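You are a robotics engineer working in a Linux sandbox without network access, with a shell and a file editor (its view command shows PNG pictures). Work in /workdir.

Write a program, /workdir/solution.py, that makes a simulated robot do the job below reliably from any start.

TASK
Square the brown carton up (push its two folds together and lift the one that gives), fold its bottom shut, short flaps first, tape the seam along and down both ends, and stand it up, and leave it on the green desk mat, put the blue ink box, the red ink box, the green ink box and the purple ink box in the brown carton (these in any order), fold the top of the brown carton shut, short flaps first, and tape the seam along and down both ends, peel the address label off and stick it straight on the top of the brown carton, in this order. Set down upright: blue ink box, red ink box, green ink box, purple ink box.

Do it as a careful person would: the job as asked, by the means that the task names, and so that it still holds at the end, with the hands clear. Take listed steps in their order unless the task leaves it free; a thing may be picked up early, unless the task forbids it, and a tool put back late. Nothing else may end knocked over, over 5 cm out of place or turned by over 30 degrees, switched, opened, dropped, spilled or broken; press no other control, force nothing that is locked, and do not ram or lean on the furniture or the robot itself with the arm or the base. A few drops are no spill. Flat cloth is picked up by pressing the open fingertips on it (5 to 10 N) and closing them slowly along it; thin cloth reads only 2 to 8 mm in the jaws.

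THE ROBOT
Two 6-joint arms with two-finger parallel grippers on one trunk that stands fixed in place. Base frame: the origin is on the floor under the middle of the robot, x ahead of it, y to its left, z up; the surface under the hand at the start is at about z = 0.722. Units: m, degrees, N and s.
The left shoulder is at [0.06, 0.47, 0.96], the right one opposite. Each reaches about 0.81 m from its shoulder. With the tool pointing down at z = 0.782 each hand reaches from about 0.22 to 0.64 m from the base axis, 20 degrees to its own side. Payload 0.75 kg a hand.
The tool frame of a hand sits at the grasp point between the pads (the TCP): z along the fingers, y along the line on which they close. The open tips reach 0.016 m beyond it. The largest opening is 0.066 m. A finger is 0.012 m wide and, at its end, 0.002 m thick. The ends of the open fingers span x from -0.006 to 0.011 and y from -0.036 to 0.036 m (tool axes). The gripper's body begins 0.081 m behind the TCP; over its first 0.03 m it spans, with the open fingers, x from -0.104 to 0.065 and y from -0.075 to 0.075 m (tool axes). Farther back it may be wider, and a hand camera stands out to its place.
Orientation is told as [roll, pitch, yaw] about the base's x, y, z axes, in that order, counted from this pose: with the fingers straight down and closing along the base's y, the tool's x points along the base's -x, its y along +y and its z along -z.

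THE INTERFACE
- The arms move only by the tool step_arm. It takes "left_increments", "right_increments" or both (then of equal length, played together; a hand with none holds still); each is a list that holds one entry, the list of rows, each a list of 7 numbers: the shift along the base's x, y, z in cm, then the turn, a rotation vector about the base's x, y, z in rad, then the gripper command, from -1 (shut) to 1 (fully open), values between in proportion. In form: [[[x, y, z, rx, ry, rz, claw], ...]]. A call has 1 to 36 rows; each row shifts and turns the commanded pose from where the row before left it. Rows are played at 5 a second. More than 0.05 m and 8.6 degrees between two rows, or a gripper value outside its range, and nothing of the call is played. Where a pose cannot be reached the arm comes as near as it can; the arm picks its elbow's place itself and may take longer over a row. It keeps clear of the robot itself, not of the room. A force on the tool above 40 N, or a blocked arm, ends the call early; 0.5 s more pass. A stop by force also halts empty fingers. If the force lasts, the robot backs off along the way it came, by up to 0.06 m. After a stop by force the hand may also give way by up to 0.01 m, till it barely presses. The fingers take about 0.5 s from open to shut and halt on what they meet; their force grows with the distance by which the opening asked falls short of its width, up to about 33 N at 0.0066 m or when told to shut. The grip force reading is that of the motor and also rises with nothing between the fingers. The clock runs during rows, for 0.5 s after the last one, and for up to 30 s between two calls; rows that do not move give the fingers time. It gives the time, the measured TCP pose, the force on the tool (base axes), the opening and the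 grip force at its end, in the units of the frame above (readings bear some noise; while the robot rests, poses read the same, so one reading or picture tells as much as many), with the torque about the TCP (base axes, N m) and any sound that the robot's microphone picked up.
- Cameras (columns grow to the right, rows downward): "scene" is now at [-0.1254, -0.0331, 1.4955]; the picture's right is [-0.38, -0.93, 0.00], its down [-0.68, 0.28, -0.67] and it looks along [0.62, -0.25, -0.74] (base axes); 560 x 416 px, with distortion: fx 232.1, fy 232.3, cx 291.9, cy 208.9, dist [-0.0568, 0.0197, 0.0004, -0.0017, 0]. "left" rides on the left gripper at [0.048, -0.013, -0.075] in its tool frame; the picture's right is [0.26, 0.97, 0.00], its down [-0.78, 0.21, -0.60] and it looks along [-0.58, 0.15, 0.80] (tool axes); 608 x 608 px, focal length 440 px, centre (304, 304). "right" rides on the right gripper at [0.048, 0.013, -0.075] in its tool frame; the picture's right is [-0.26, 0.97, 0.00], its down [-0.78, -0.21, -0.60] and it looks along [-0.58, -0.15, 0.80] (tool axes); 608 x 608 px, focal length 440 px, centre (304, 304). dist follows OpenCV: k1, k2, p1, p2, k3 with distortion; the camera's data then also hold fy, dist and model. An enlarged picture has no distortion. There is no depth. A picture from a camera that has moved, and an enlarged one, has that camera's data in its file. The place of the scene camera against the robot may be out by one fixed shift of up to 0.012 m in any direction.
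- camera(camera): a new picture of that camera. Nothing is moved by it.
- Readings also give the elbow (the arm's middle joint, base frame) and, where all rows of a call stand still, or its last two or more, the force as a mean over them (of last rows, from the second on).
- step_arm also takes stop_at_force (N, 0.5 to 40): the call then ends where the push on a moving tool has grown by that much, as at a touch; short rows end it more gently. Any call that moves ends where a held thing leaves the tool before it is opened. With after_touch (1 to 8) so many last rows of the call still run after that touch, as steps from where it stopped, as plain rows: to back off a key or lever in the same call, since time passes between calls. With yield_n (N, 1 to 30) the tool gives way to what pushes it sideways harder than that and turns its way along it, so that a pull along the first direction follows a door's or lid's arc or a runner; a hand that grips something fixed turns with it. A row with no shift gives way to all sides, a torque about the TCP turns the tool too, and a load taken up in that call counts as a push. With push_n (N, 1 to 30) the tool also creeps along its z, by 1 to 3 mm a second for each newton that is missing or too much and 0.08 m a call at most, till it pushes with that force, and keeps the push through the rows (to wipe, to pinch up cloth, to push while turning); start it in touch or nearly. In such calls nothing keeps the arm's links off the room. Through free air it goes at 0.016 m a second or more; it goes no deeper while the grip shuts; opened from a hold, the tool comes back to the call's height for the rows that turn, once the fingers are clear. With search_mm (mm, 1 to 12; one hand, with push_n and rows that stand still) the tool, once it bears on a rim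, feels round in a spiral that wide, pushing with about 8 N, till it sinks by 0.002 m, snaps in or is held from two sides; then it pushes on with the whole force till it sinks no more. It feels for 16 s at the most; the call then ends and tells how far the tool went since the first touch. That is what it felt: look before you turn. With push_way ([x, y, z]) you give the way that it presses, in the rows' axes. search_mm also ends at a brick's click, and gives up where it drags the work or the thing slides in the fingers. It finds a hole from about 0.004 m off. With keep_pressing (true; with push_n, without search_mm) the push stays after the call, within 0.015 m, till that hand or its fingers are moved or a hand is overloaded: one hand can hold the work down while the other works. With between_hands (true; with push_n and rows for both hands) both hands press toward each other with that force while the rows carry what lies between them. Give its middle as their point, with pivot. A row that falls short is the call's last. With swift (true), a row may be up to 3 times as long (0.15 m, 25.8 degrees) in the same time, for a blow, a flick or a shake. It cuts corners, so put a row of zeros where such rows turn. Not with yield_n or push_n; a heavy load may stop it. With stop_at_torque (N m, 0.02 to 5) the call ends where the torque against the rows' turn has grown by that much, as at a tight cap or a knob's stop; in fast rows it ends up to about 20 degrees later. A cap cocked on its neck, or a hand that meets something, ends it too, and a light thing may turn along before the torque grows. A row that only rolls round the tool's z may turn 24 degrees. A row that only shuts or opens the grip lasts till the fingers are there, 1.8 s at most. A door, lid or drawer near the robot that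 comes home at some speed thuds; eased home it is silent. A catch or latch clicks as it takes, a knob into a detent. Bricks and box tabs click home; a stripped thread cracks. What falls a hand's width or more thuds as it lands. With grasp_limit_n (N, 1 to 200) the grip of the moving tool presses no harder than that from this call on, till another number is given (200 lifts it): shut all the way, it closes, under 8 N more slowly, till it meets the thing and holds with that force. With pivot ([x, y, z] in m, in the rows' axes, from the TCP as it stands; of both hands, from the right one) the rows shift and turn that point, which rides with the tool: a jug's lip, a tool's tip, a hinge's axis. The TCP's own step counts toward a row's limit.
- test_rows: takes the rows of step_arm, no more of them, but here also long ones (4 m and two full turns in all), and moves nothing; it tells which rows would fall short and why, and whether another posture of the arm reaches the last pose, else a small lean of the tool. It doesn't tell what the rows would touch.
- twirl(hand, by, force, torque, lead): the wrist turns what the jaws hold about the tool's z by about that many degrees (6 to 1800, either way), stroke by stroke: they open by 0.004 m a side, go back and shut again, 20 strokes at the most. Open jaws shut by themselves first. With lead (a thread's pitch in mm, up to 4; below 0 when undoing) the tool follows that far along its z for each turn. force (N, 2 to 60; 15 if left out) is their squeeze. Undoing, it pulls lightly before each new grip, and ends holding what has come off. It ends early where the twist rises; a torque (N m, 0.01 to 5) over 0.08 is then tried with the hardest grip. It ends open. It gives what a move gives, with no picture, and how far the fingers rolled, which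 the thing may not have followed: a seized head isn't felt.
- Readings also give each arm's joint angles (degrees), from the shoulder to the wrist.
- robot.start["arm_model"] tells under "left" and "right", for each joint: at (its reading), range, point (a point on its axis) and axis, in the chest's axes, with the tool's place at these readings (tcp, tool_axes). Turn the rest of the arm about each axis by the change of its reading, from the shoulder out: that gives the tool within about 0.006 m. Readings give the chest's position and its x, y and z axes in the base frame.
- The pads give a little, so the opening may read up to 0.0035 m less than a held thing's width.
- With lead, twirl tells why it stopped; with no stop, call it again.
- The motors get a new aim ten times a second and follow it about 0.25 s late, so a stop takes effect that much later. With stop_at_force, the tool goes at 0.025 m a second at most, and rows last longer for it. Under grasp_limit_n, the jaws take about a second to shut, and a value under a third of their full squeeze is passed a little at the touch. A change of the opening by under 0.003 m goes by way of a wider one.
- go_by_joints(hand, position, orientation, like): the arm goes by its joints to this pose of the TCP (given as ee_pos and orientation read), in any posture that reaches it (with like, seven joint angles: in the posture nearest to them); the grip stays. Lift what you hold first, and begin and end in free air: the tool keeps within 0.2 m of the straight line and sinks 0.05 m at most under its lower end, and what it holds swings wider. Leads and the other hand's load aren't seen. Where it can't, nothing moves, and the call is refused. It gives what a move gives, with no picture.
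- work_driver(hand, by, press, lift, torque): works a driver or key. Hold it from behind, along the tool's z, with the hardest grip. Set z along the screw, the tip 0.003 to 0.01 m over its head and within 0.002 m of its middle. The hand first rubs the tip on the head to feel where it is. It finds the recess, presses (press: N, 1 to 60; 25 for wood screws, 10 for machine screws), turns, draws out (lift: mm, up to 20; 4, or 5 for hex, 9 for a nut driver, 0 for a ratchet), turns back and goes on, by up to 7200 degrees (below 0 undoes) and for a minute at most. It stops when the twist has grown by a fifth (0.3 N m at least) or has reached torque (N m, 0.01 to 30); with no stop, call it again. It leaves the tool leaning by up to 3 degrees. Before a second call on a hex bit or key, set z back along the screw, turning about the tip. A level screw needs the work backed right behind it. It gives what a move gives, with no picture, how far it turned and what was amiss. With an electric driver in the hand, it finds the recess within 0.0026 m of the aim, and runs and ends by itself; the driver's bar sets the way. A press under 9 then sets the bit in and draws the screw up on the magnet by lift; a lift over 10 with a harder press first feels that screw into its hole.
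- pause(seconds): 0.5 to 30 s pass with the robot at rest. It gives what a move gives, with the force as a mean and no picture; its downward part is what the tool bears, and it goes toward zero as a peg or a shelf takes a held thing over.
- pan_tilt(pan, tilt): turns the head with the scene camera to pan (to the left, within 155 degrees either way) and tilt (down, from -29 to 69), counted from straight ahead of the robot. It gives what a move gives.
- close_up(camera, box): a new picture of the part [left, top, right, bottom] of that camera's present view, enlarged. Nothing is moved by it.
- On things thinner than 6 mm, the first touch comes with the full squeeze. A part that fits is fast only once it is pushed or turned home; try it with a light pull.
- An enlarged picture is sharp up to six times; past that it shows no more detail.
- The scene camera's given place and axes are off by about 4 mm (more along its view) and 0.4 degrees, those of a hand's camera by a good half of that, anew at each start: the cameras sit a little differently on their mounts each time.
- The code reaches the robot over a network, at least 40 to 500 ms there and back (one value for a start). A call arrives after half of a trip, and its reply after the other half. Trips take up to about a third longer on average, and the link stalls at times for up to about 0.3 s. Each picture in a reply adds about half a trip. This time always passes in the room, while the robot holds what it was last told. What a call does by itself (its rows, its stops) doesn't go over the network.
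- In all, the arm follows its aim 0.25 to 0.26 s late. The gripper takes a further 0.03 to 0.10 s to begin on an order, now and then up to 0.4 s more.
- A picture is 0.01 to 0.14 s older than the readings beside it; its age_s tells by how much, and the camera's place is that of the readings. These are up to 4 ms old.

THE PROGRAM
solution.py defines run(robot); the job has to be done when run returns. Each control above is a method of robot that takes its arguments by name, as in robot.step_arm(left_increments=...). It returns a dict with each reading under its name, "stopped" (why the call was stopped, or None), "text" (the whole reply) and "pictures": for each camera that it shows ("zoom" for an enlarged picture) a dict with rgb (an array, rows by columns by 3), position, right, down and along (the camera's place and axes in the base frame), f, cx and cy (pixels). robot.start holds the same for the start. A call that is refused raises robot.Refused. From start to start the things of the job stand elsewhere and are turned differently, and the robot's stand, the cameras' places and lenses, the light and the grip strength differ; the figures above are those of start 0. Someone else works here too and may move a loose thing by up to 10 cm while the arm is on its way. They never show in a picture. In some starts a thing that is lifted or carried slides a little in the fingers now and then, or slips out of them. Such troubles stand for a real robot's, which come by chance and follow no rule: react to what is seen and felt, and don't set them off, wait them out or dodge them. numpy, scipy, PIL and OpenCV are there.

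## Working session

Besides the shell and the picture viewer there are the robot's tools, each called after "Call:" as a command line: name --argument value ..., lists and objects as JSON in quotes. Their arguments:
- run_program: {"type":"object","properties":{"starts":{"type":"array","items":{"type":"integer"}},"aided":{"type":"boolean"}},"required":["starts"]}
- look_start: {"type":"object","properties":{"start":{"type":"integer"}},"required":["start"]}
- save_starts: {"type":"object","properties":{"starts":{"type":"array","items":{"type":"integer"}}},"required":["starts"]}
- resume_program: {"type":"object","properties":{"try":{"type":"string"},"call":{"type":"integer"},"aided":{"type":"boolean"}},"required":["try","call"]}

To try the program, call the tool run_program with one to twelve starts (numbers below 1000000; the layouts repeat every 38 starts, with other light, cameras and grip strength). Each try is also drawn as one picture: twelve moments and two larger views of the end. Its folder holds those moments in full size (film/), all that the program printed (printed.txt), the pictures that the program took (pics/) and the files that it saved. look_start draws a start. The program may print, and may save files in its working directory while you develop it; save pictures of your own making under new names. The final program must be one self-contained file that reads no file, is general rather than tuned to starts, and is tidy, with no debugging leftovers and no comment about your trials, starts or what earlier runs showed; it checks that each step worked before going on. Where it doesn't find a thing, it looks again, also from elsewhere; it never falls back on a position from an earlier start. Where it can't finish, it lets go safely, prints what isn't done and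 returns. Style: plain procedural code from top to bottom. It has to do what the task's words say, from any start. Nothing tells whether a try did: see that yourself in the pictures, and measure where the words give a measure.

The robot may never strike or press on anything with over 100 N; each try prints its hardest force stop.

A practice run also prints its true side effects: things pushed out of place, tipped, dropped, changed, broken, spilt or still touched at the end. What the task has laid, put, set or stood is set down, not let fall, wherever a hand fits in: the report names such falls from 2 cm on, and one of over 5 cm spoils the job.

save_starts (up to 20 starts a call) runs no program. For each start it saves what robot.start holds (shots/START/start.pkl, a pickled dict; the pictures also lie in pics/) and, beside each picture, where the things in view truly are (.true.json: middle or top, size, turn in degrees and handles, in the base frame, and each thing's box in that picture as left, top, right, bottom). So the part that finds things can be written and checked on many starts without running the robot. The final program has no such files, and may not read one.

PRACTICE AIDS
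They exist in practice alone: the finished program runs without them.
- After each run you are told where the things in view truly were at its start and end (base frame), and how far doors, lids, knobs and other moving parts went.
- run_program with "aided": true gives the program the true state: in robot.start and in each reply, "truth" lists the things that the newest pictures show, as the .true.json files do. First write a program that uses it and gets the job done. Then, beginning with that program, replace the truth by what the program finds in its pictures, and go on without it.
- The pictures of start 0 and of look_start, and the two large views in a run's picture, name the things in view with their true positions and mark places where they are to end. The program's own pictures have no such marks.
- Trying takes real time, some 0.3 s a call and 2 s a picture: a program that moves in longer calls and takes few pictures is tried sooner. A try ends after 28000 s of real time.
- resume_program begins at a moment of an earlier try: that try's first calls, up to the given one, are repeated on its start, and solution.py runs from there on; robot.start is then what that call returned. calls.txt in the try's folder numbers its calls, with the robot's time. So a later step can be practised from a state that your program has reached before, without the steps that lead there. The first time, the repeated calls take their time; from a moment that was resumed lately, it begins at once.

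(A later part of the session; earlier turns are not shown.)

```bash
cd /workdir; cat dev/harness.py dev/off.py tools/build.py tools/dry.py; cat solution.py
```

```text
import sys,pickle,glob,time,os
os.environ.setdefault('OPENBLAS_NUM_THREADS','1')
for _f in sorted(glob.glob('/workdir/src/*.py')): exec(compile(open(_f).read(),_f,'exec'))
if 'run' in globals(): run_all=run
from PIL import Image
np.set_printoptions(legacy='1.25',precision=3,suppress=True,linewidth=200)
D=Record(n=0,k=0,truth={},log=sys.stdout,hist=[])
def L(*a,**k): print(*a,file=D.log,flush=True,**k)
def I(v): return ' '.join(str(int(round(x))) for x in np.ravel(v))
def mm(v): return I(np.array(v)*1000)
class Proxy:
    def __init__(s,r): s._r=r; s.start=r.start; s.Refused=r.Refused
    def __getattr__(s,name):
        def f(**kw):
            D.n+=1; r=getattr(s._r,name)(**kw)
            if 'truth' in r: D.now={t['name']:t for t in r['truth']}; D.truth={**D.truth,**D.now}
            if 'left_ee_pos' in r:
                ex=[l for l in r['text'].split('\n') if not l.startswith(('clock','left_','right_','chest','head','left joints','right joints','stops so'))]
                if ex: L('  !!',D.n,name,' / '.join(ex)[:220])
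            return r
        return f
def state():
    s={k:v for k,v in vars(W).items() if k!='robot'}; s['head']=slim(W.head)
    if 'backdrop' in s: s['backdrop']=Record(view=slim(W.backdrop.view),brown=W.backdrop.brown)
    return s
def mark(name):
    wait(0.5)
    pickle.dump((D.n,state()),open(f'mark_{name}.pkl','wb')); L('== mark',name,'call',D.n,'t',W.reading['clock'])
def load(run,name):
    if isinstance(name,int):
        ms=glob.glob(f'/workdir/runs/{run}*/mark_*.pkl')
        if ms: vars(W).update(pickle.load(open(ms[0],'rb'))[1])
        D.n,st=name,pickle.load(open(glob.glob(f'/workdir/runs/{run}*/s*_{name}_*.pkl')[0],'rb'))[2]
    else: D.n,st=pickle.load(open(glob.glob(f'/workdir/runs/{run}*/mark_{name}.pkl')[0],'rb'))
    vars(W).update(st)
    D.run,D.n0=run,D.n; W.heard=[]
    for a in W.arm.values():
        vars(a).setdefault('push',np.zeros(3))
        if a.load: vars(a.load).setdefault('contact',np.array([-.167,-.0315,.088]))
def begin(robot,run=None,name=None):
    D.log=open('log.txt','w'); P=Proxy(robot)
    if run: load(run,name)
    for f in sorted(glob.glob(f'/workdir/runs/{run}*/s*.pkl')):
        if int(f.split('/')[-1].split('_')[1])<=D.n: D.truth.update(pickle.load(open(f,'rb'))[1])
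    D.now={t['name']:t for t in robot.start.get('truth',[])}; D.truth.update(D.now)
    W.robot=P; return P
def slim(v): return Record(**{k:x for k,x in vars(v).items() if k in('rgb','p','R','f','centre','dist')})
def keep(view,tag=''):
    D.k+=1; nm=f"s{D.k:02d}_{D.n}_{tag}"; Image.fromarray(view.rgb).save(nm+'.png')
    pickle.dump((slim(view),D.truth,state(),D.now),open(nm+'.pkl','wb')); return view
def zoom(c,r=0.2,tag=''): return keep(_look(np.array(c),r),tag)
def cam(h): return keep(hand_look(h),h)
def st(*hands,tag=''):
    for h in hands or HANDS:
        p,R=where(h); a=W.arm[h]
        L(D.n,tag,h[0],'p',mm(p),'e',mm(p-a.p),'|',I(np.degrees(to_rotvec(R@a.R.T))),'F',I(force(h)),'g',round(jaw_gap(h)*1000,1),*(('P',I(a.push)) if a.push.any() else ()))
def tw(p):
    "truth point -> my frame"
    m=np.array([round((W.mat[0]-.02)/.05)*.05+.02,round((W.mat[1]-.01)/.05)*.05+.01,MAT_Z])
    return W.mat+turn(Z,W.mat_yaw)@(np.array(p)-m)
def tcarton():
    T=D.now; c=T.get('brown carton')
    L('   C',c and (mm(tw(c['centre'])),int(c['yaw']),c['tilt']),' '.join(''.join(w[0] for w in k.split()[2:])+str(round(t['now'],1 if 'wall' in k else None)) for k,t in sorted(T.items()) if 'now' in t and abs(t['now'])>0.5))
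def wall(): 
    T=D.now
    for k in ('left','right'):
        if f'brown carton {k} wall' in T: return T[f'brown carton {k} wall']['now']
    return 180-T['brown carton back wall']['now'] if 'brown carton back wall' in T else -1
def touch_z(h,top,bottom,step=0.001):
    "lower in small steps; return model z of contact"
    p=W.arm[h].p.copy(); p[2]=top; move(h,pose(p),speed=0.05,rest=1); f0=force(h)[2]
    while p[2]>bottom:
        p=p-step*Z; move(h,pose(p),rest=1)
        if force(h)[2]>f0+4: break
    st(h,tag='touch'); return where(h)[0][2]
def tipof(R,way): # offset of the centre when the finger on the other side is at 0
    y=R[:,1]*np.sign(R[:,1]@way); return 0.033*y
def flat():
    c=D.truth['brown carton']; a=c['yaw']; u=heading(a)
    O=tw(c['centre']); O[2]=0.722
    return a,u,heading(a+90),O-0.1*u,O+0.1*u,O+0.24*u
ROLLER_=np.array([0.139,-0.0505,0])
def tgun():
    g=D.now.get('red tape gun')
    if not g: return L('no gun')
    p,R=where('right'); c=(tw(g['centre'])-p)@R; hd=(tw(g['handles'][0])-p)@R
    d=c-hd; beta=np.degrees(np.arctan2(d[2],-d[0])); tw_=np.degrees(np.arcsin(d[1]/np.linalg.norm(d)))-10.8
    L('   G centre',mm(c),'beta',round(beta),'twist',round(tw_),[ (k,{a:b for a,b in t.items() if a not in('name','box')}) for k,t in D.truth.items() if 'tape' in k and 'gun' not in k])
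    return c,beta
def gtool(roller,tilt,t):
    c,beta=W.g; Rtg=np.array([(-cos(beta),0,sin(beta)),(0,1,0),(-sin(beta),0,-cos(beta))]).T
    Rg=turn(np.cross(Z,t),tilt)@np.column_stack([-Z,-t,np.cross(Z,t)])
    R=Rg@Rtg.T
    return pose(roller-Rg@ROLLER_-R@c,R)
def tbox(T=None,show=True):
    "true carton pose: columns u, e2 (to front wall), h (bottom->top)"
    T=T or D.now; th=90
    for k,f in (('left',lambda a:a),('right',lambda a:a),('back',lambda a:180-a)):
        if f'brown carton {k} wall' in T: th=f(T[f'brown carton {k} wall']['now'])
    d=cos(th)*X-sin(th)*Y; n=sin(th)*X+cos(th)*Y
    mid={'front':-.07*d+.002*Y,'back':.07*d-.002*Y,'right':.1*X+.002*n,'left':-.1*X-.002*n}
    a,b,fl=[],[],{}
    for k,m in mid.items():
        t=T.get('brown carton' if k=='front' else f'brown carton {k} wall')
        if t: a.append(m); b.append(tw(t['centre']))
        for e,s in (('bottom',-1),('top',1)):
            t=T.get(f'brown carton {k} {e} flap')
            if t: a.append(m+s*(.0555 if k in('front','back') else .0518)*Z); b.append(tw(t['pivot'])); fl[k[0]+e[0]]=t['now']
    if len(a)<3: return None
    a,b=np.array(a),np.array(b); R=Rotation.align_vectors(b-b.mean(0),a-a.mean(0))[0].as_matrix(); c=b.mean(0)-R@a.mean(0)
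    if show: L('   B',mm(c),'yaw',round(yaw_of(R[:,0]),1),'up',np.round(np.degrees(np.arcsin(R[2]))).astype(int),'skew',round(th,1),' '.join(k+str(round(v)) for k,v in sorted(fl.items(),key=lambda kv:kv[0][::-1]) if abs(v)>0.5),*[(k,{a:b for a,b in t.items() if a not in('name','box')}) for k,t in T.items() if 'tape' in k and 'gun' not in k])
    return Record(c=c,R=R,skew=th,flaps=fl)
def clamp_R(way,out,lean):
    "fingers press along way; wrist offset toward out"
    z=sin(lean)*way-cos(lean)*out
    return frame(z,x=-out)
def troller(E,t):
    "true roller place (along, across, up) from edge E, and tilt"
    g=D.now.get('red tape gun')
    if not g: return L('   no gun')
    p,R=where('right'); c=(tw(g['centre'])-p)@R; d=c-(tw(g['handles'][0])-p)@R
    beta=np.degrees(np.arctan2(d[2],-d[0])); tw_=np.degrees(np.arcsin(d[1]/np.linalg.norm(d)))-10.8
    Rg=R@np.array([(-cos(beta),0,sin(beta)),(0,1,0),(-sin(beta),0,-cos(beta))]).T@turn(Z,tw_)
    r=p+R@c+Rg@ROLLER_-E; w=np.cross(Z,t)
    L('   roller',mm([r@t,r@w,r[2]]),'tilt',round(np.degrees(np.arctan2(-Rg[:,0]@t,-Rg[2,0]))),'axis',I(np.degrees([Rg[:,2]@t,Rg[2,2]])),'G',mm(c),'beta',round(beta),'twist',round(tw_))
def true_carton(T=None):
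    b=tbox(T,False)
    if b is None: return None
    fl=np.array([[b.flaps.get(k+e,np.nan) for k in 'rflb'] for e in 'bt'])
    slant=.14*heading(-b.skew)
    return Record(p=b.c-b.R@(slant/2+.07*Y),R=b.R,skew=b.skew,flaps=fl)
def carton_error(c,T=None):
    t=true_carton(T)
    if t is None: return 'no truth'
    e=upper_end(c); same=c.R[:,0]@t.R[:,0]>0; tf=t.flaps if same else np.roll(t.flaps,2,1)
    F=lambda a:' '.join('-' if np.isnan(x) else str(round(x)) for x in a)
    return f"err {mm(c.p-t.p)} y{wrap(yaw_of(c.R[:,0])-yaw_of(t.R[:,0]),180):.1f} t{np.degrees(np.arccos(min(1,c.R[:,2]@t.R[:,2]))):.0f} skew {c.skew:.0f}/{t.skew:.0f} flaps {F(c.flaps[e])} / {F(tf[e])} ({F(tf[1-e])})"
def posture_for(hand, *path):
    """The joint angles at the first way point from which the whole path goes best, or None."""
    best, best_score = None, -np.inf
    for q in postures(hand, path[0].p, path[0].R):
        start = {hand: Record(p=path[0].p, R=path[0].R, gap=0.0, q=q)}
        steps = straight_steps({hand: path}, 0.1, 30.0, start)
        if steps is None:
            continue
        angles = np.array([step[0] for step in steps[hand]])
        if np.abs(angles[:, 4]).min() < 10:
            continue
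        wrist_room = min((angles - JOINT_LOW)[:, 3:].min(), (JOINT_HIGH - angles)[:, 3:].min())
        score = 20 * min(wrist_room, 12) - abs(q[3])
        if score > best_score:
            best, best_score = q, score
    return best


def approach(hand, *path, speed=0.18):
    """Travel to the first way point, in a posture from which the others can be reached."""
    q = posture_for(hand, *path)
    if q is None:
        raise Stuck("a place is out of the %s arm's reach" % hand)
    return travel(hand, q, path[0].gap, speed)


def debug(tag,pic=True):
    if tag in D.tags:
        if pic: keep(_look(W.carton.p,0.22),tag)
        b=true_carton(); F=lambda a:' '.join('-' if np.isnan(x) else str(round(x)) for x in a)
        L(D.n,tag,*[f"{h[0]} e {mm(where(h)[0]-W.arm[h].p)} F {I(force(h))} |" for h in HANDS],b and f"{mm(b.p)} y{yaw_of(b.R[:,0]):.0f} up {I(np.degrees(np.arcsin(b.R[2])))} s{b.skew:.1f} {F(b.flaps[upper_end(b)]) if not is_lying(b) else ''}")
D.tags=set(); _look=look
def _wrap(name,after):
    f=globals()[name]
    def g(*a,**k):
        t0=time.process_time(); r=f(*a,**k); D.dt=time.process_time()-t0; after(r,*a,**k); return r
    globals()[name]=g
def _err(th,name,per=360,off=0):
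    t=D.now.get(name); return f"{name} {mm(th.p)} "+('' if not t else f"err {mm(th.p-tw(t['centre']))} y{wrap(yaw_of(th.R[:,0])-t['yaw']-off,per):.0f} tilt{t['tilt']}")
def _fmt(c): return ','.join(mm(x) if isinstance(x,np.ndarray) else '%.3g'%x for x in c)
def _chosen(r,path_of,choices,*a,**k):
    if sys._getframe(2).f_code.co_name!='can_take_ink': L(D.n,'choose',path_of.__qualname__.split('.')[0],r and ' '.join(f"{h[0]}({_fmt(w.choice)}) r{w.room:.2f}" for h,w in r.items()),'%.0fs'%D.dt)
    if sys._getframe(2).f_code.co_name=='get_ready' and (r is None or min(w.room for w in r.values())<.3): why(path_of,choices,*a,**k)
def _fitted(r,*a,**k): D.q=r[1]; D.fits=getattr(D,'fits',0)+1
def _seen(r,*a,**k): L(D.n,'carton',mm(W.carton.p[:2]),round(yaw_of(W.carton.R[:,0])),carton_error(W.carton),'q',I([100*D.q.seen,100*D.q.wrong,100*D.q.missed]),'x%d'%D.fits); D.fits=0
def trace():
    _wrap('look',lambda r,*a:keep(r)); _wrap('hand_look',lambda r,h:keep(r,h)); _wrap('choose',_chosen); _wrap('fit_carton',_fitted); _wrap('see_carton',_seen)
    _wrap('see_ink',lambda r,n,*a,**k:L(D.n,_err(W.inks[n],n+' ink box',90)))
    _wrap('see_gun',lambda r,*a:L(D.n,_err(W.gun,'red tape gun'))); _wrap('see_label',lambda r,*a:L(D.n,_err(W.label,'address label',360,90)))
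    _wrap('feel_ground',lambda r,*a:L(D.n,'ground',{k[0]:round(v*1000,1) for k,v in r.items()}))
def steps(*todo):
    import traceback
    trace()
    for name,f in todo:
        try: f(); mark(name)
        except Exception as e: L('FAIL',repr(e),[f'{t.name}:{t.lineno}' for t in traceback.extract_tb(e.__traceback__) if t.name not in('g','steps','<lambda>')]); keep(_look(W.mat,.4),'fail'); return
def resume(robot,name,runs='*'):
    "find the mark whose readings match the robot's"
    best=[]
    for f in sorted(glob.glob(f'/workdir/runs/{runs}/mark_{name}.pkl')):
        r=pickle.load(open(f,'rb'))[1]['reading']
        if 'clock' in robot.start: best.append((round(abs(r['clock']-robot.start['clock'])/20+sum(np.abs(np.subtract(r[h+'_joint angles'],robot.start[h+'_joint angles'])).sum() for h in HANDS),2),-len(best),f.split('/')[-2]))
    P=begin(robot,min(best)[2],name); L('resumed',min(best)); return P
def why(path_of,choices,touching=(),ignore=(),*a,n=8,**k):
    "what limits each choice"
    for hand in choices:
        out=[]
        for choice in choices[hand][:n]:
            path=path_of(hand,*choice); best=(-9,'reach')
            for q in postures(hand,path[0].p,path[0].R):
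                s=straight_steps({hand:path},.15,50.,{hand:Record(q=q,**vars(path[0]))})
                if not s: best=max(best,(-8,'limit' if all(postures(hand,p.p,p.R if p.R is not None else path[0].R) for p in path) else 'reach')); continue
                s=s[hand]; A=np.array([x for x,_ in s]); j=np.minimum(A-JOINT_LOW,JOINT_HIGH-A).min(0)
                c=[(j.min()/8,'J%d'%(j.argmin()+1)),((A[:,2].min()-22)/12,'elbow'),((np.abs(A[:,4]).min()-8)/10,'wrist')]
                for nm,bl in W.blocks.items():
                    if nm not in ignore and nm not in W.inks: c.append((min(min(gap_to_blocks(arm_balls(hand,x,load=False),bl)/.012,9 if nm in touching else gap_to_blocks(arm_balls(hand,x,g),bl)/.008) for x,g in s),nm))
                best=max(best,min(c))
            out.append(f"({_fmt(choice)}){best[1]}"+('%.1f'%best[0] if best[0]>-8 else ''))
        L('   why',hand[0],*out)
"offline helpers: load a kept picture with its state"
import sys; sys.path.insert(0,'/workdir/dev')
from harness import *
def shot(pattern):
    f=sorted(glob.glob('/workdir/runs/'+pattern+'*.pkl'))[0]; v,T,s,*n=pickle.load(open(f,'rb')); vars(W).update(s); D.truth=T; D.now=n[0] if n else T
    cam='left' if f.endswith('_left.pkl') and v.rgb.shape[0]==608 else 'right' if v.rgb.shape[0]==608 else 'scene'
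    return add_colours(v,W.white.get(cam))
def sheet(ims,cols,width=None,name='/workdir/pics/m.png'):
    if width: ims=[cv2.resize(i,(width,i.shape[0]*width//i.shape[1]),interpolation=cv2.INTER_AREA) for i in ims]
    h=max(i.shape[0] for i in ims); w=max(i.shape[1] for i in ims); out=np.zeros((h*-(-len(ims)//cols),w*cols,3),np.uint8)
    for k,i in enumerate(ims): out[k//cols*h:k//cols*h+i.shape[0],k%cols*w:k%cols*w+i.shape[1]]=i
    Image.fromarray(out).save(name)
PAL=np.uint8([(255,255,255),(40,110,90),(200,160,110),(255,140,0),(255,0,0),(0,80,255),(0,220,0),(160,0,220),(0,0,0)])
def overlay(v,faces,k=4,pad=12,kinds=False,size=None):
    px=np.vstack([project(v,f) for f in faces]); l,t=np.maximum(px.min(0)-pad,0).astype(int); r,b=(px.max(0)+pad).astype(int)
    im=(PAL[v.kind] if kinds else v.rgb)[t:b,l:r]
    if size: k=size/max(im.shape[:2])
    im=cv2.resize(im,None,fx=k,fy=k,interpolation=cv2.INTER_CUBIC if not kinds else cv2.INTER_NEAREST)
    for f in faces: cv2.polylines(im,[cv2.convexHull(np.int32(16*((project(v,f)-(l,t))*k-.5)))],True,(0,255,255),1,cv2.LINE_AA,4)
    return im
import glob
def source(): return '\n\n'.join(open(f).read() for f in sorted(glob.glob('/workdir/src/*.py')))
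if __name__=='__main__': open('/workdir/solution.py','w').write(source())
"dry run of solution.py with a fake robot (ideal arms, last picture and truth of the mark's run)"
import sys,os,glob,pickle,runpy
sys.path.insert(0,'/workdir/dev'); os.makedirs('/tmp/dry',exist_ok=True); os.chdir('/tmp/dry')
import harness as H, numpy as np
from scipy.spatial.transform import Rotation
class Fake:
    Refused=Exception
    @property
    def start(s): return {'truth':list(s.last()[1].values())}
    def last(s):
        fs=[f for f in glob.glob(f'/workdir/runs/{H.D.run}*/s*.pkl') if int(f.split('/')[-1].split('_')[1])<=H.D.n0] or ['/workdir/runs/025_start18/s01_59_.pkl']
        return pickle.load(open(sorted(fs)[-1],'rb'))
    def __getattr__(s,name):
        def f(**kw):
            r=dict(H.W.reading); r['stopped']=None; r['text']=''; r.pop('truth',None); r.pop('heard',None)
            for h in H.HANDS:
                q=H.W.arm[h].q
                if name=='go_by_joints' and kw['hand']==h: q=np.delete(kw['like'],2)*H.JOINT_SIGN[h]
                r[h+'_joint angles']=np.insert(q*H.JOINT_SIGN[h],2,0); r[h+'_finger_gap']=H.W.arm[h].gap
                c=H.clearance(h,q)
                if c<0 and name=='step_arm': print('  call',H.D.n,h,'clearance',round(c*1000))
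            if name in('camera','close_up'):
                v=s.last()[0]; pic=dict(rgb=v.rgb,position=v.p,right=v.R[:,0],down=v.R[:,1],along=v.R[:,2],f=v.f[0],cx=v.centre[0],cy=v.centre[1])
                return {'pictures':{k:pic for k in('zoom','scene','left','right')}}
            return r
        return f
runpy.run_path('/workdir/solution.py')['run'](Fake()); print('dry ok, calls',H.D.n)
import sys; sys.path.insert(0,'/workdir/dev')
from harness import *
def run(robot):
    P=begin(robot,'054_start0',118); left,right=W.arm['left'],W.arm['right']; zoom(W.carton.p,.3)
    todo=((45,0,30,3.5),(45,0,30,1.5),(45,0,30,-.5),(45,0,30,5.5),(45,2,30,3.5),(45,3.5,30,3.5),(45,5,30,3.5),(50,0,30,3.5),(40,0,30,3.5),(45,2,30,1.5),(45,0,20,0),(45,0,30,3.5))
    for k,(ll,lh,rl,rh) in enumerate(todo):
        a,u,v,A,B,C=flat(); A=A-.002*u; C=C+.002*u
        Rl,Rr=leaning(a,ll,-90),leaning(a+180,rl,90); g=.013/sin(rl); fk=g/2*(sin(rl)*Z-cos(rl)*u)
        move_both({'left':[pose(A-.015*u+.008*Z,Rl,0)],'right':[pose(C+.02*u+.008*Z+fk,Rr,g)]})
        high=feel_ground(*HANDS)
        stop=A+(high['left']+lh/1000)*Z; fold=C+(high['right']+rh/1000)*Z+fk
        move_both({"left": [pose(stop - 0.01 * u)], "right": [pose(fold+.01*u)]}, speed=0.03, rest=1)
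        out=[]
        for push,rise in ((0,0),(5,0),(10,0),(11,.008),(13,.008),(15,.008)):
            way=unit(fold+rise*Z-stop); left.push,right.push=push*way-2*Z*(lh==0),-1.15*push*way
            ok=move_both({"left": [pose(stop)], "right": [pose(fold + rise * Z)]}, speed=0.03, rest=2)
            if push==10:
                pl,pr=where('left')[0],where('right')[0]-fk
                out.append('z %.1f %.1f d %.1f'%(1000*(pl[2]-MAT_Z-high['left']),1000*(pr[2]-MAT_Z-high['right']),1000*dist(pl,pr)))
                if k==0:
                    for h in HANDS: keep(as_view(P.close_up(camera=h,box=[230,270,380,420])['pictures']['zoom']),h)
            if push>5: out.append(f"{push}:{wall()}({force('right')@u:.0f})")
            if wall()>2.6 or not ok: break
        L((ll,lh,rl,rh),mm(list(high.values())),*out)
        left.push,right.push=5*u-2*Z,-5*u
        move_both({"left": [pose(stop)], "right": [pose(fold)]}, speed=0.03, rest=1); relax(*HANDS)
        move_both({"left": [pose(stop-.015*u+.002*Z)], "right": [pose(fold+.02*u)]}, speed=0.05)
```

```bash
cd /workdir; grep -h '!!' runs/*/log.txt | sed 's/^ *!! [0-9]* //' | sed 's/[0-9.]\+/N/g' | cut -c1-200 | sort | uniq -c | sort -rn | head -12; ls runs/043_start18 | head -20; ls runs | tail -30 | tr '\n' ' '
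```

```text
      9 step_arm heard: rip
      4 step_arm stopped in row N (right hand): the force on the tool passed its limit at N N (the readings are from after the stop); the commanded pose is now the measured one
      4   !! None ['stops so far: N']
      3 step_arm stopped in row N (left hand): the arm was blocked (hand on something outside); the commanded pose is now the measured one
      3 step_arm heard: snap
      3   !! None ['left hand out of reach, approached as far as the arm can: row N (row N: the arm is stretched; short by N m and N degrees)']
      2 step_arm stopped in row N (right hand): the arm was blocked; the commanded pose is now the measured one
      2 step_arm stopped in row N (right hand): the arm was blocked (hand on something outside); the commanded pose is now the measured one
      2 step_arm right hand out of reach, approached as far as the arm can: row N (row N: the arm can't take that pose from this posture; short by N m and N degrees)
      2 step_arm left hand out of reach, approached as far as the arm can: row N (row N: the arm would meet the robot's body; short by N m and N degrees)
      1 step_arm stopped in row N (right hand): the held thing left the tool; the commanded pose is now the measured one
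      1 step_arm stopped in row N (left hand): the force on the tool passed its limit at N N (the readings are from after the stop); the commanded pose is now the measured one
calls.txt
film
film.png
log.txt
pics
printed.txt
s01_241_.pkl
s01_241_.png
s02_243_.pkl
s02_243_.png
s03_245_right.pkl
s03_245_right.png
s04_248_.pkl
s04_248_.png
s05_263_.pkl
s05_263_.png
s06_266_right.pkl
s06_266_right.png
solution.py
037_start18 038_start18 039_start18 040_start18 041_start18 042_start18 043_start18 044_start18 045_start18 046_start11 046_start12 046_start14 046_start21 046_start26 046_start8 047_start11 048_start11 049_start11 050_start11 051_start11 052_start11 053_start11 054_start0 054_start12 054_start21 054_start25 054_start34 054_start8 055_start0 056_start0 
```

```bash
cd /workdir; for r in 034 036 040 043 045; do echo "#### $r"; cat runs/${r}_start18/solution.py 2>/dev/null | tail -n +3; done
```

```text
#### 034
def run(robot):
    P=begin(robot,'033',154)
    b=tbox(D.truth); u=heading(-90.7); c=np.array([.401,-.073,.848]); a=yaw_of(u)
    def look_(): zoom([0.42,-0.08,0.88],0.2); return tbox()
    S={'left':-1,'right':1}
    def at(h,phi,off=0.0,r=0.042):
        n=S[h]*u; d=cos(phi)*Z-sin(phi)*n; m=cos(phi)*n+sin(phi)*Z
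        return pose(c+0.1*n+0.052*Z+r*d+(0.0055+off)*m,leaning(yaw_of(-n),np.interp(phi,[0,90,135,165],[50,35,20,12]),S[h]*90),0)
    def sweep(*ps,rest=1): move_both({h:[at(h,p) for p in ps] for h in HANDS},speed=0.04,rest=rest)
    note(P.pause(seconds=30))
    sweep(120,105,90,75,60,45,30); look_()
    sweep(45,60,75,90,105,120,135); note(P.pause(seconds=30)); note(P.pause(seconds=30)); look_()
    sweep(120,105,90,75,60,45,30); look_()
    for i in range(4): sweep(45,60,75,90,105,120,135,120,105,90,75,60,45,30)
    look_()
    sweep(45,60,75,90,105,120,135,150,165); look_(); st()
    sweep(150,135,120,105,90,75,60,45,30); look_()
    mark('short')
#### 036
def run(robot):
    P=begin(robot,'034',170)
    u=heading(-90.6); c=np.array([.403,-.073,.848]); v=np.cross(Z,u)
    def look_(): zoom([0.42,-0.08,0.88],0.2); return tbox()
    S={'left':-1,'right':1}
    def at(h,phi,off=0.0,r=0.042):
        n=S[h]*u; d=cos(phi)*Z-sin(phi)*n; m=cos(phi)*n+sin(phi)*Z
        return pose(c+0.1*n+0.052*Z+r*d+(0.0055+off)*m,leaning(yaw_of(-n),np.interp(phi,[0,90,135,165],[50,35,20,12]),S[h]*90),0)
    def sweep(*ps,rest=0): move_both({h:[at(h,p) for p in ps] for h in HANDS},speed=0.04,rest=rest)
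    for h in HANDS: lean_in(h,6)
    sweep(165); note(P.pause(seconds=15)); look_(); st()
    for h in HANDS: W.arm[h].push=0*Z
    sweep(150,135,120,105,90,75,60)
    move_both({h:[pose(W.arm[h].p+0.03*S[h]*u+0.08*Z)] for h in HANDS}); b=look_()
    u=heading(yaw_of(b.R[:,0])); c=b.c; v=np.cross(Z,u)
    def at(h,phi,off=0.0,r=0.058):
        n=S[h]*v; d=cos(phi)*Z-sin(phi)*n; m=cos(phi)*n+sin(phi)*Z
        R=leaning(yaw_of(-S[h]*u)+15,45,0)
        return pose(c+0.07*n+0.0565*Z+r*d+(0.0055+off)*m-0.007*R[:,0],R,0)
    move_both({h:[at(h,0,0.012,0.1)] for h in HANDS}); move_both({h:[at(h,0,0.012)] for h in HANDS}); settle(*HANDS)
    for phi in (0,8,16,24,32,40,50,60,70,80,90,90):
        sweep(phi); 
        if phi in (16,32,50,70,90): look_(); st()
        for h in HANDS: lean_in(h,14)
    note(P.pause(seconds=15))
    for h in HANDS: W.arm[h].push=0*Z
    sweep(75,60,45,30); move_both({h:[pose(W.arm[h].p+0.03*S[h]*u+0.05*Z)] for h in HANDS}); b=look_()
    mark('long')
    h='right'; G=tw([0.446, -0.547, 0.749]); Rg=turn(Z,7)
    grip=np.array([-0.046,-0.018,-0.019]); Rt=leaning(0,0,0)
    p=G+Rg@grip; R=Rg@Rt
    approach(h,pose(p+0.08*Z,R,0.055)); move(h,pose(p),speed=0.06,rest=1); set_jaws(h,0.0,rest=5); st(h)
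    W.arm[h].load=Record(mass=0.4,centre=(np.array([0.03,0,0])-grip)@Rt,balls=np.array([[*((np.array(c)-grip)@Rt),r] for c,r in (([0.038,0.01,0],0.06),(ROLLER_,0.035),([-0.14,-0.018,0],0.02))]))
    shift(h,0.2*Z,speed=0.05,rest=3); st(h); zoom(p+0.2*Z,0.25); tgun()
    c=b.c
    move('left',pose(c-0.06*u+0.12*Z,leaning(yaw_of(u),55,0),OPEN)); settle('left')
    move('left',pose(c-0.06*u+0.058*Z),speed=0.03,rest=2); look_(); st('left')
    mark('hold')
#### 040
def run(robot):
    P=begin(robot,'037','near'); h='right'
    b=tbox(D.truth); u=heading(yaw_of(b.R[:,0])); c=b.c; v=np.cross(Z,u); t=-u
    W.g=(np.array([-.051,.019,.012]), 33)
    E=c+0.1037*u+0.06*Z; W.x=E,t
    def look_(): 
        zoom(c+0.09*Z+0.05*u,0.15); st(h); troller(E,t)
    def at(s,z,tilt): return gtool(E+s*t+z*Z,tilt,t)
    W.arm['left'].push=-6*Z; move('left',pose())
    move(h,at(-0.03,-0.04,-5),at(-0.012,-0.04,-5),speed=0.03)
    for f in (2,3,4,5,6,7,8,9,10):
        W.arm[h].push=f*t; move(h,pose(),rest=2)
        if W.heard: L([k for k in W.reading if not k.startswith(('left','right'))]); break
        if jaw_gap(h)>0.023: break
    look_()
    for z in (-0.03,-0.02,-0.01): move(h,at(-0.012,z,-5),speed=0.03); st(h)
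    look_(); mark('wall')
    W.arm[h].push=0*t
    move(h,at(-0.012,0.014,-5),at(0.008,0.012,-5),speed=0.03); look_(); cam(h); W.heard=[]
    for f in (2,3,4,5,6,7,8,9,10):
        W.arm[h].push=-f*Z; move(h,at(0.012,0.009,0),rest=2)
        if W.heard: break
    look_()
    for s in (0.03,0.05,0.07,0.09): move(h,at(s,0.009,5),speed=0.03); st(h)
    look_(); tbox()
    mark('mid')
    W.arm[h].push=0*t
    move(h,at(0.09,0.04,5),speed=0.03); look_()
    move(h,at(0.09,0.10,5),speed=0.03); look_(); cam('left'); cam(h)
    mark('up')
#### 043
def run(robot):
    P=begin(robot,'042',239); h='right'
    E,t=W.x
    def look_(): 
        zoom(E,0.12); st(h); troller(E,t)
    def at(s,z,tilt): return gtool(E+s*t+z*Z,tilt,t)
    def inspect():
        p=at(-0.09,0.03,-5); p.p=p.p+0.03*X; move(h,at(0,0.1,-5),p,rest=2); cam(h)
    move(h,at(0.01,0.018,0),at(0.012,0.012,0),speed=0.03); look_()
    W.arm[h].push=-7*Z; move(h,pose(),rest=3); look_()
    W.arm[h].push=0*t; inspect()
    move(h,at(-0.03,-0.08,-30),at(-0.012,-0.08,-30),speed=0.05)
    W.arm[h].push=7*t; move(h,pose(),rest=2); look_()
    for z in np.arange(-0.075,-0.005,0.005): move(h,at(-0.012,z,-30),speed=0.03); L(round(z*1000),jaw_gap(h),end='; ')
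    look_()
    W.arm[h].push=0*t; move(h,at(-0.03,0,-30),at(-0.03,0.05,-10)); inspect(); tbox()
#### 045
def run(robot):
    P=begin(robot,'012','cal'); h='left'
    c=tw([0.629,0.224,0.795]); f=heading(-20)
    zoom(c+0.03*f-0.02*Z,0.1)
    p=tw([0.451,0.26,0.77]); R=leaning(-29,0,0)
    approach(h,pose(p+0.06*Z,R,OPEN)); move(h,pose(p)); set_jaws(h,0,grasp_limit_n=12); st(h)
    move(h,pose(p+0.08*Z),pose(p+[-.03,.15,.08]),pose(p+[-.03,.15,0.001]),rest=1); set_jaws(h,OPEN,grasp_limit_n=200); shift(h,0.1*Z)
    R=leaning(-20,72,90)
    approach(h,pose(c-0.075*f+0.08*Z,R,0.03),pose(c-0.075*f)); move(h,pose(c-0.06*f)); settle(h); cam(h); st(h)
    zoom(c-0.02*f,0.1)
    mark('label')
    def lk():
        zoom(W.arm[h].p+0.02*f,0.09); cam(h); st(h); t=D.now.get('address label'); L(t and (mm(tw(t['centre'])),t['yaw'],t['tilt'],t['foot_top_z']))
    move(h,pose(c-0.032*f),speed=0.03,rest=1); set_jaws(h,0); lk(); mark('pinch')
    for i in range(4):
        shift(h,-0.02*f+0.002*Z,speed=0.02,rest=1); lk()
    shift(h,0.08*Z,rest=1); lk()
    mark('peeled')
```

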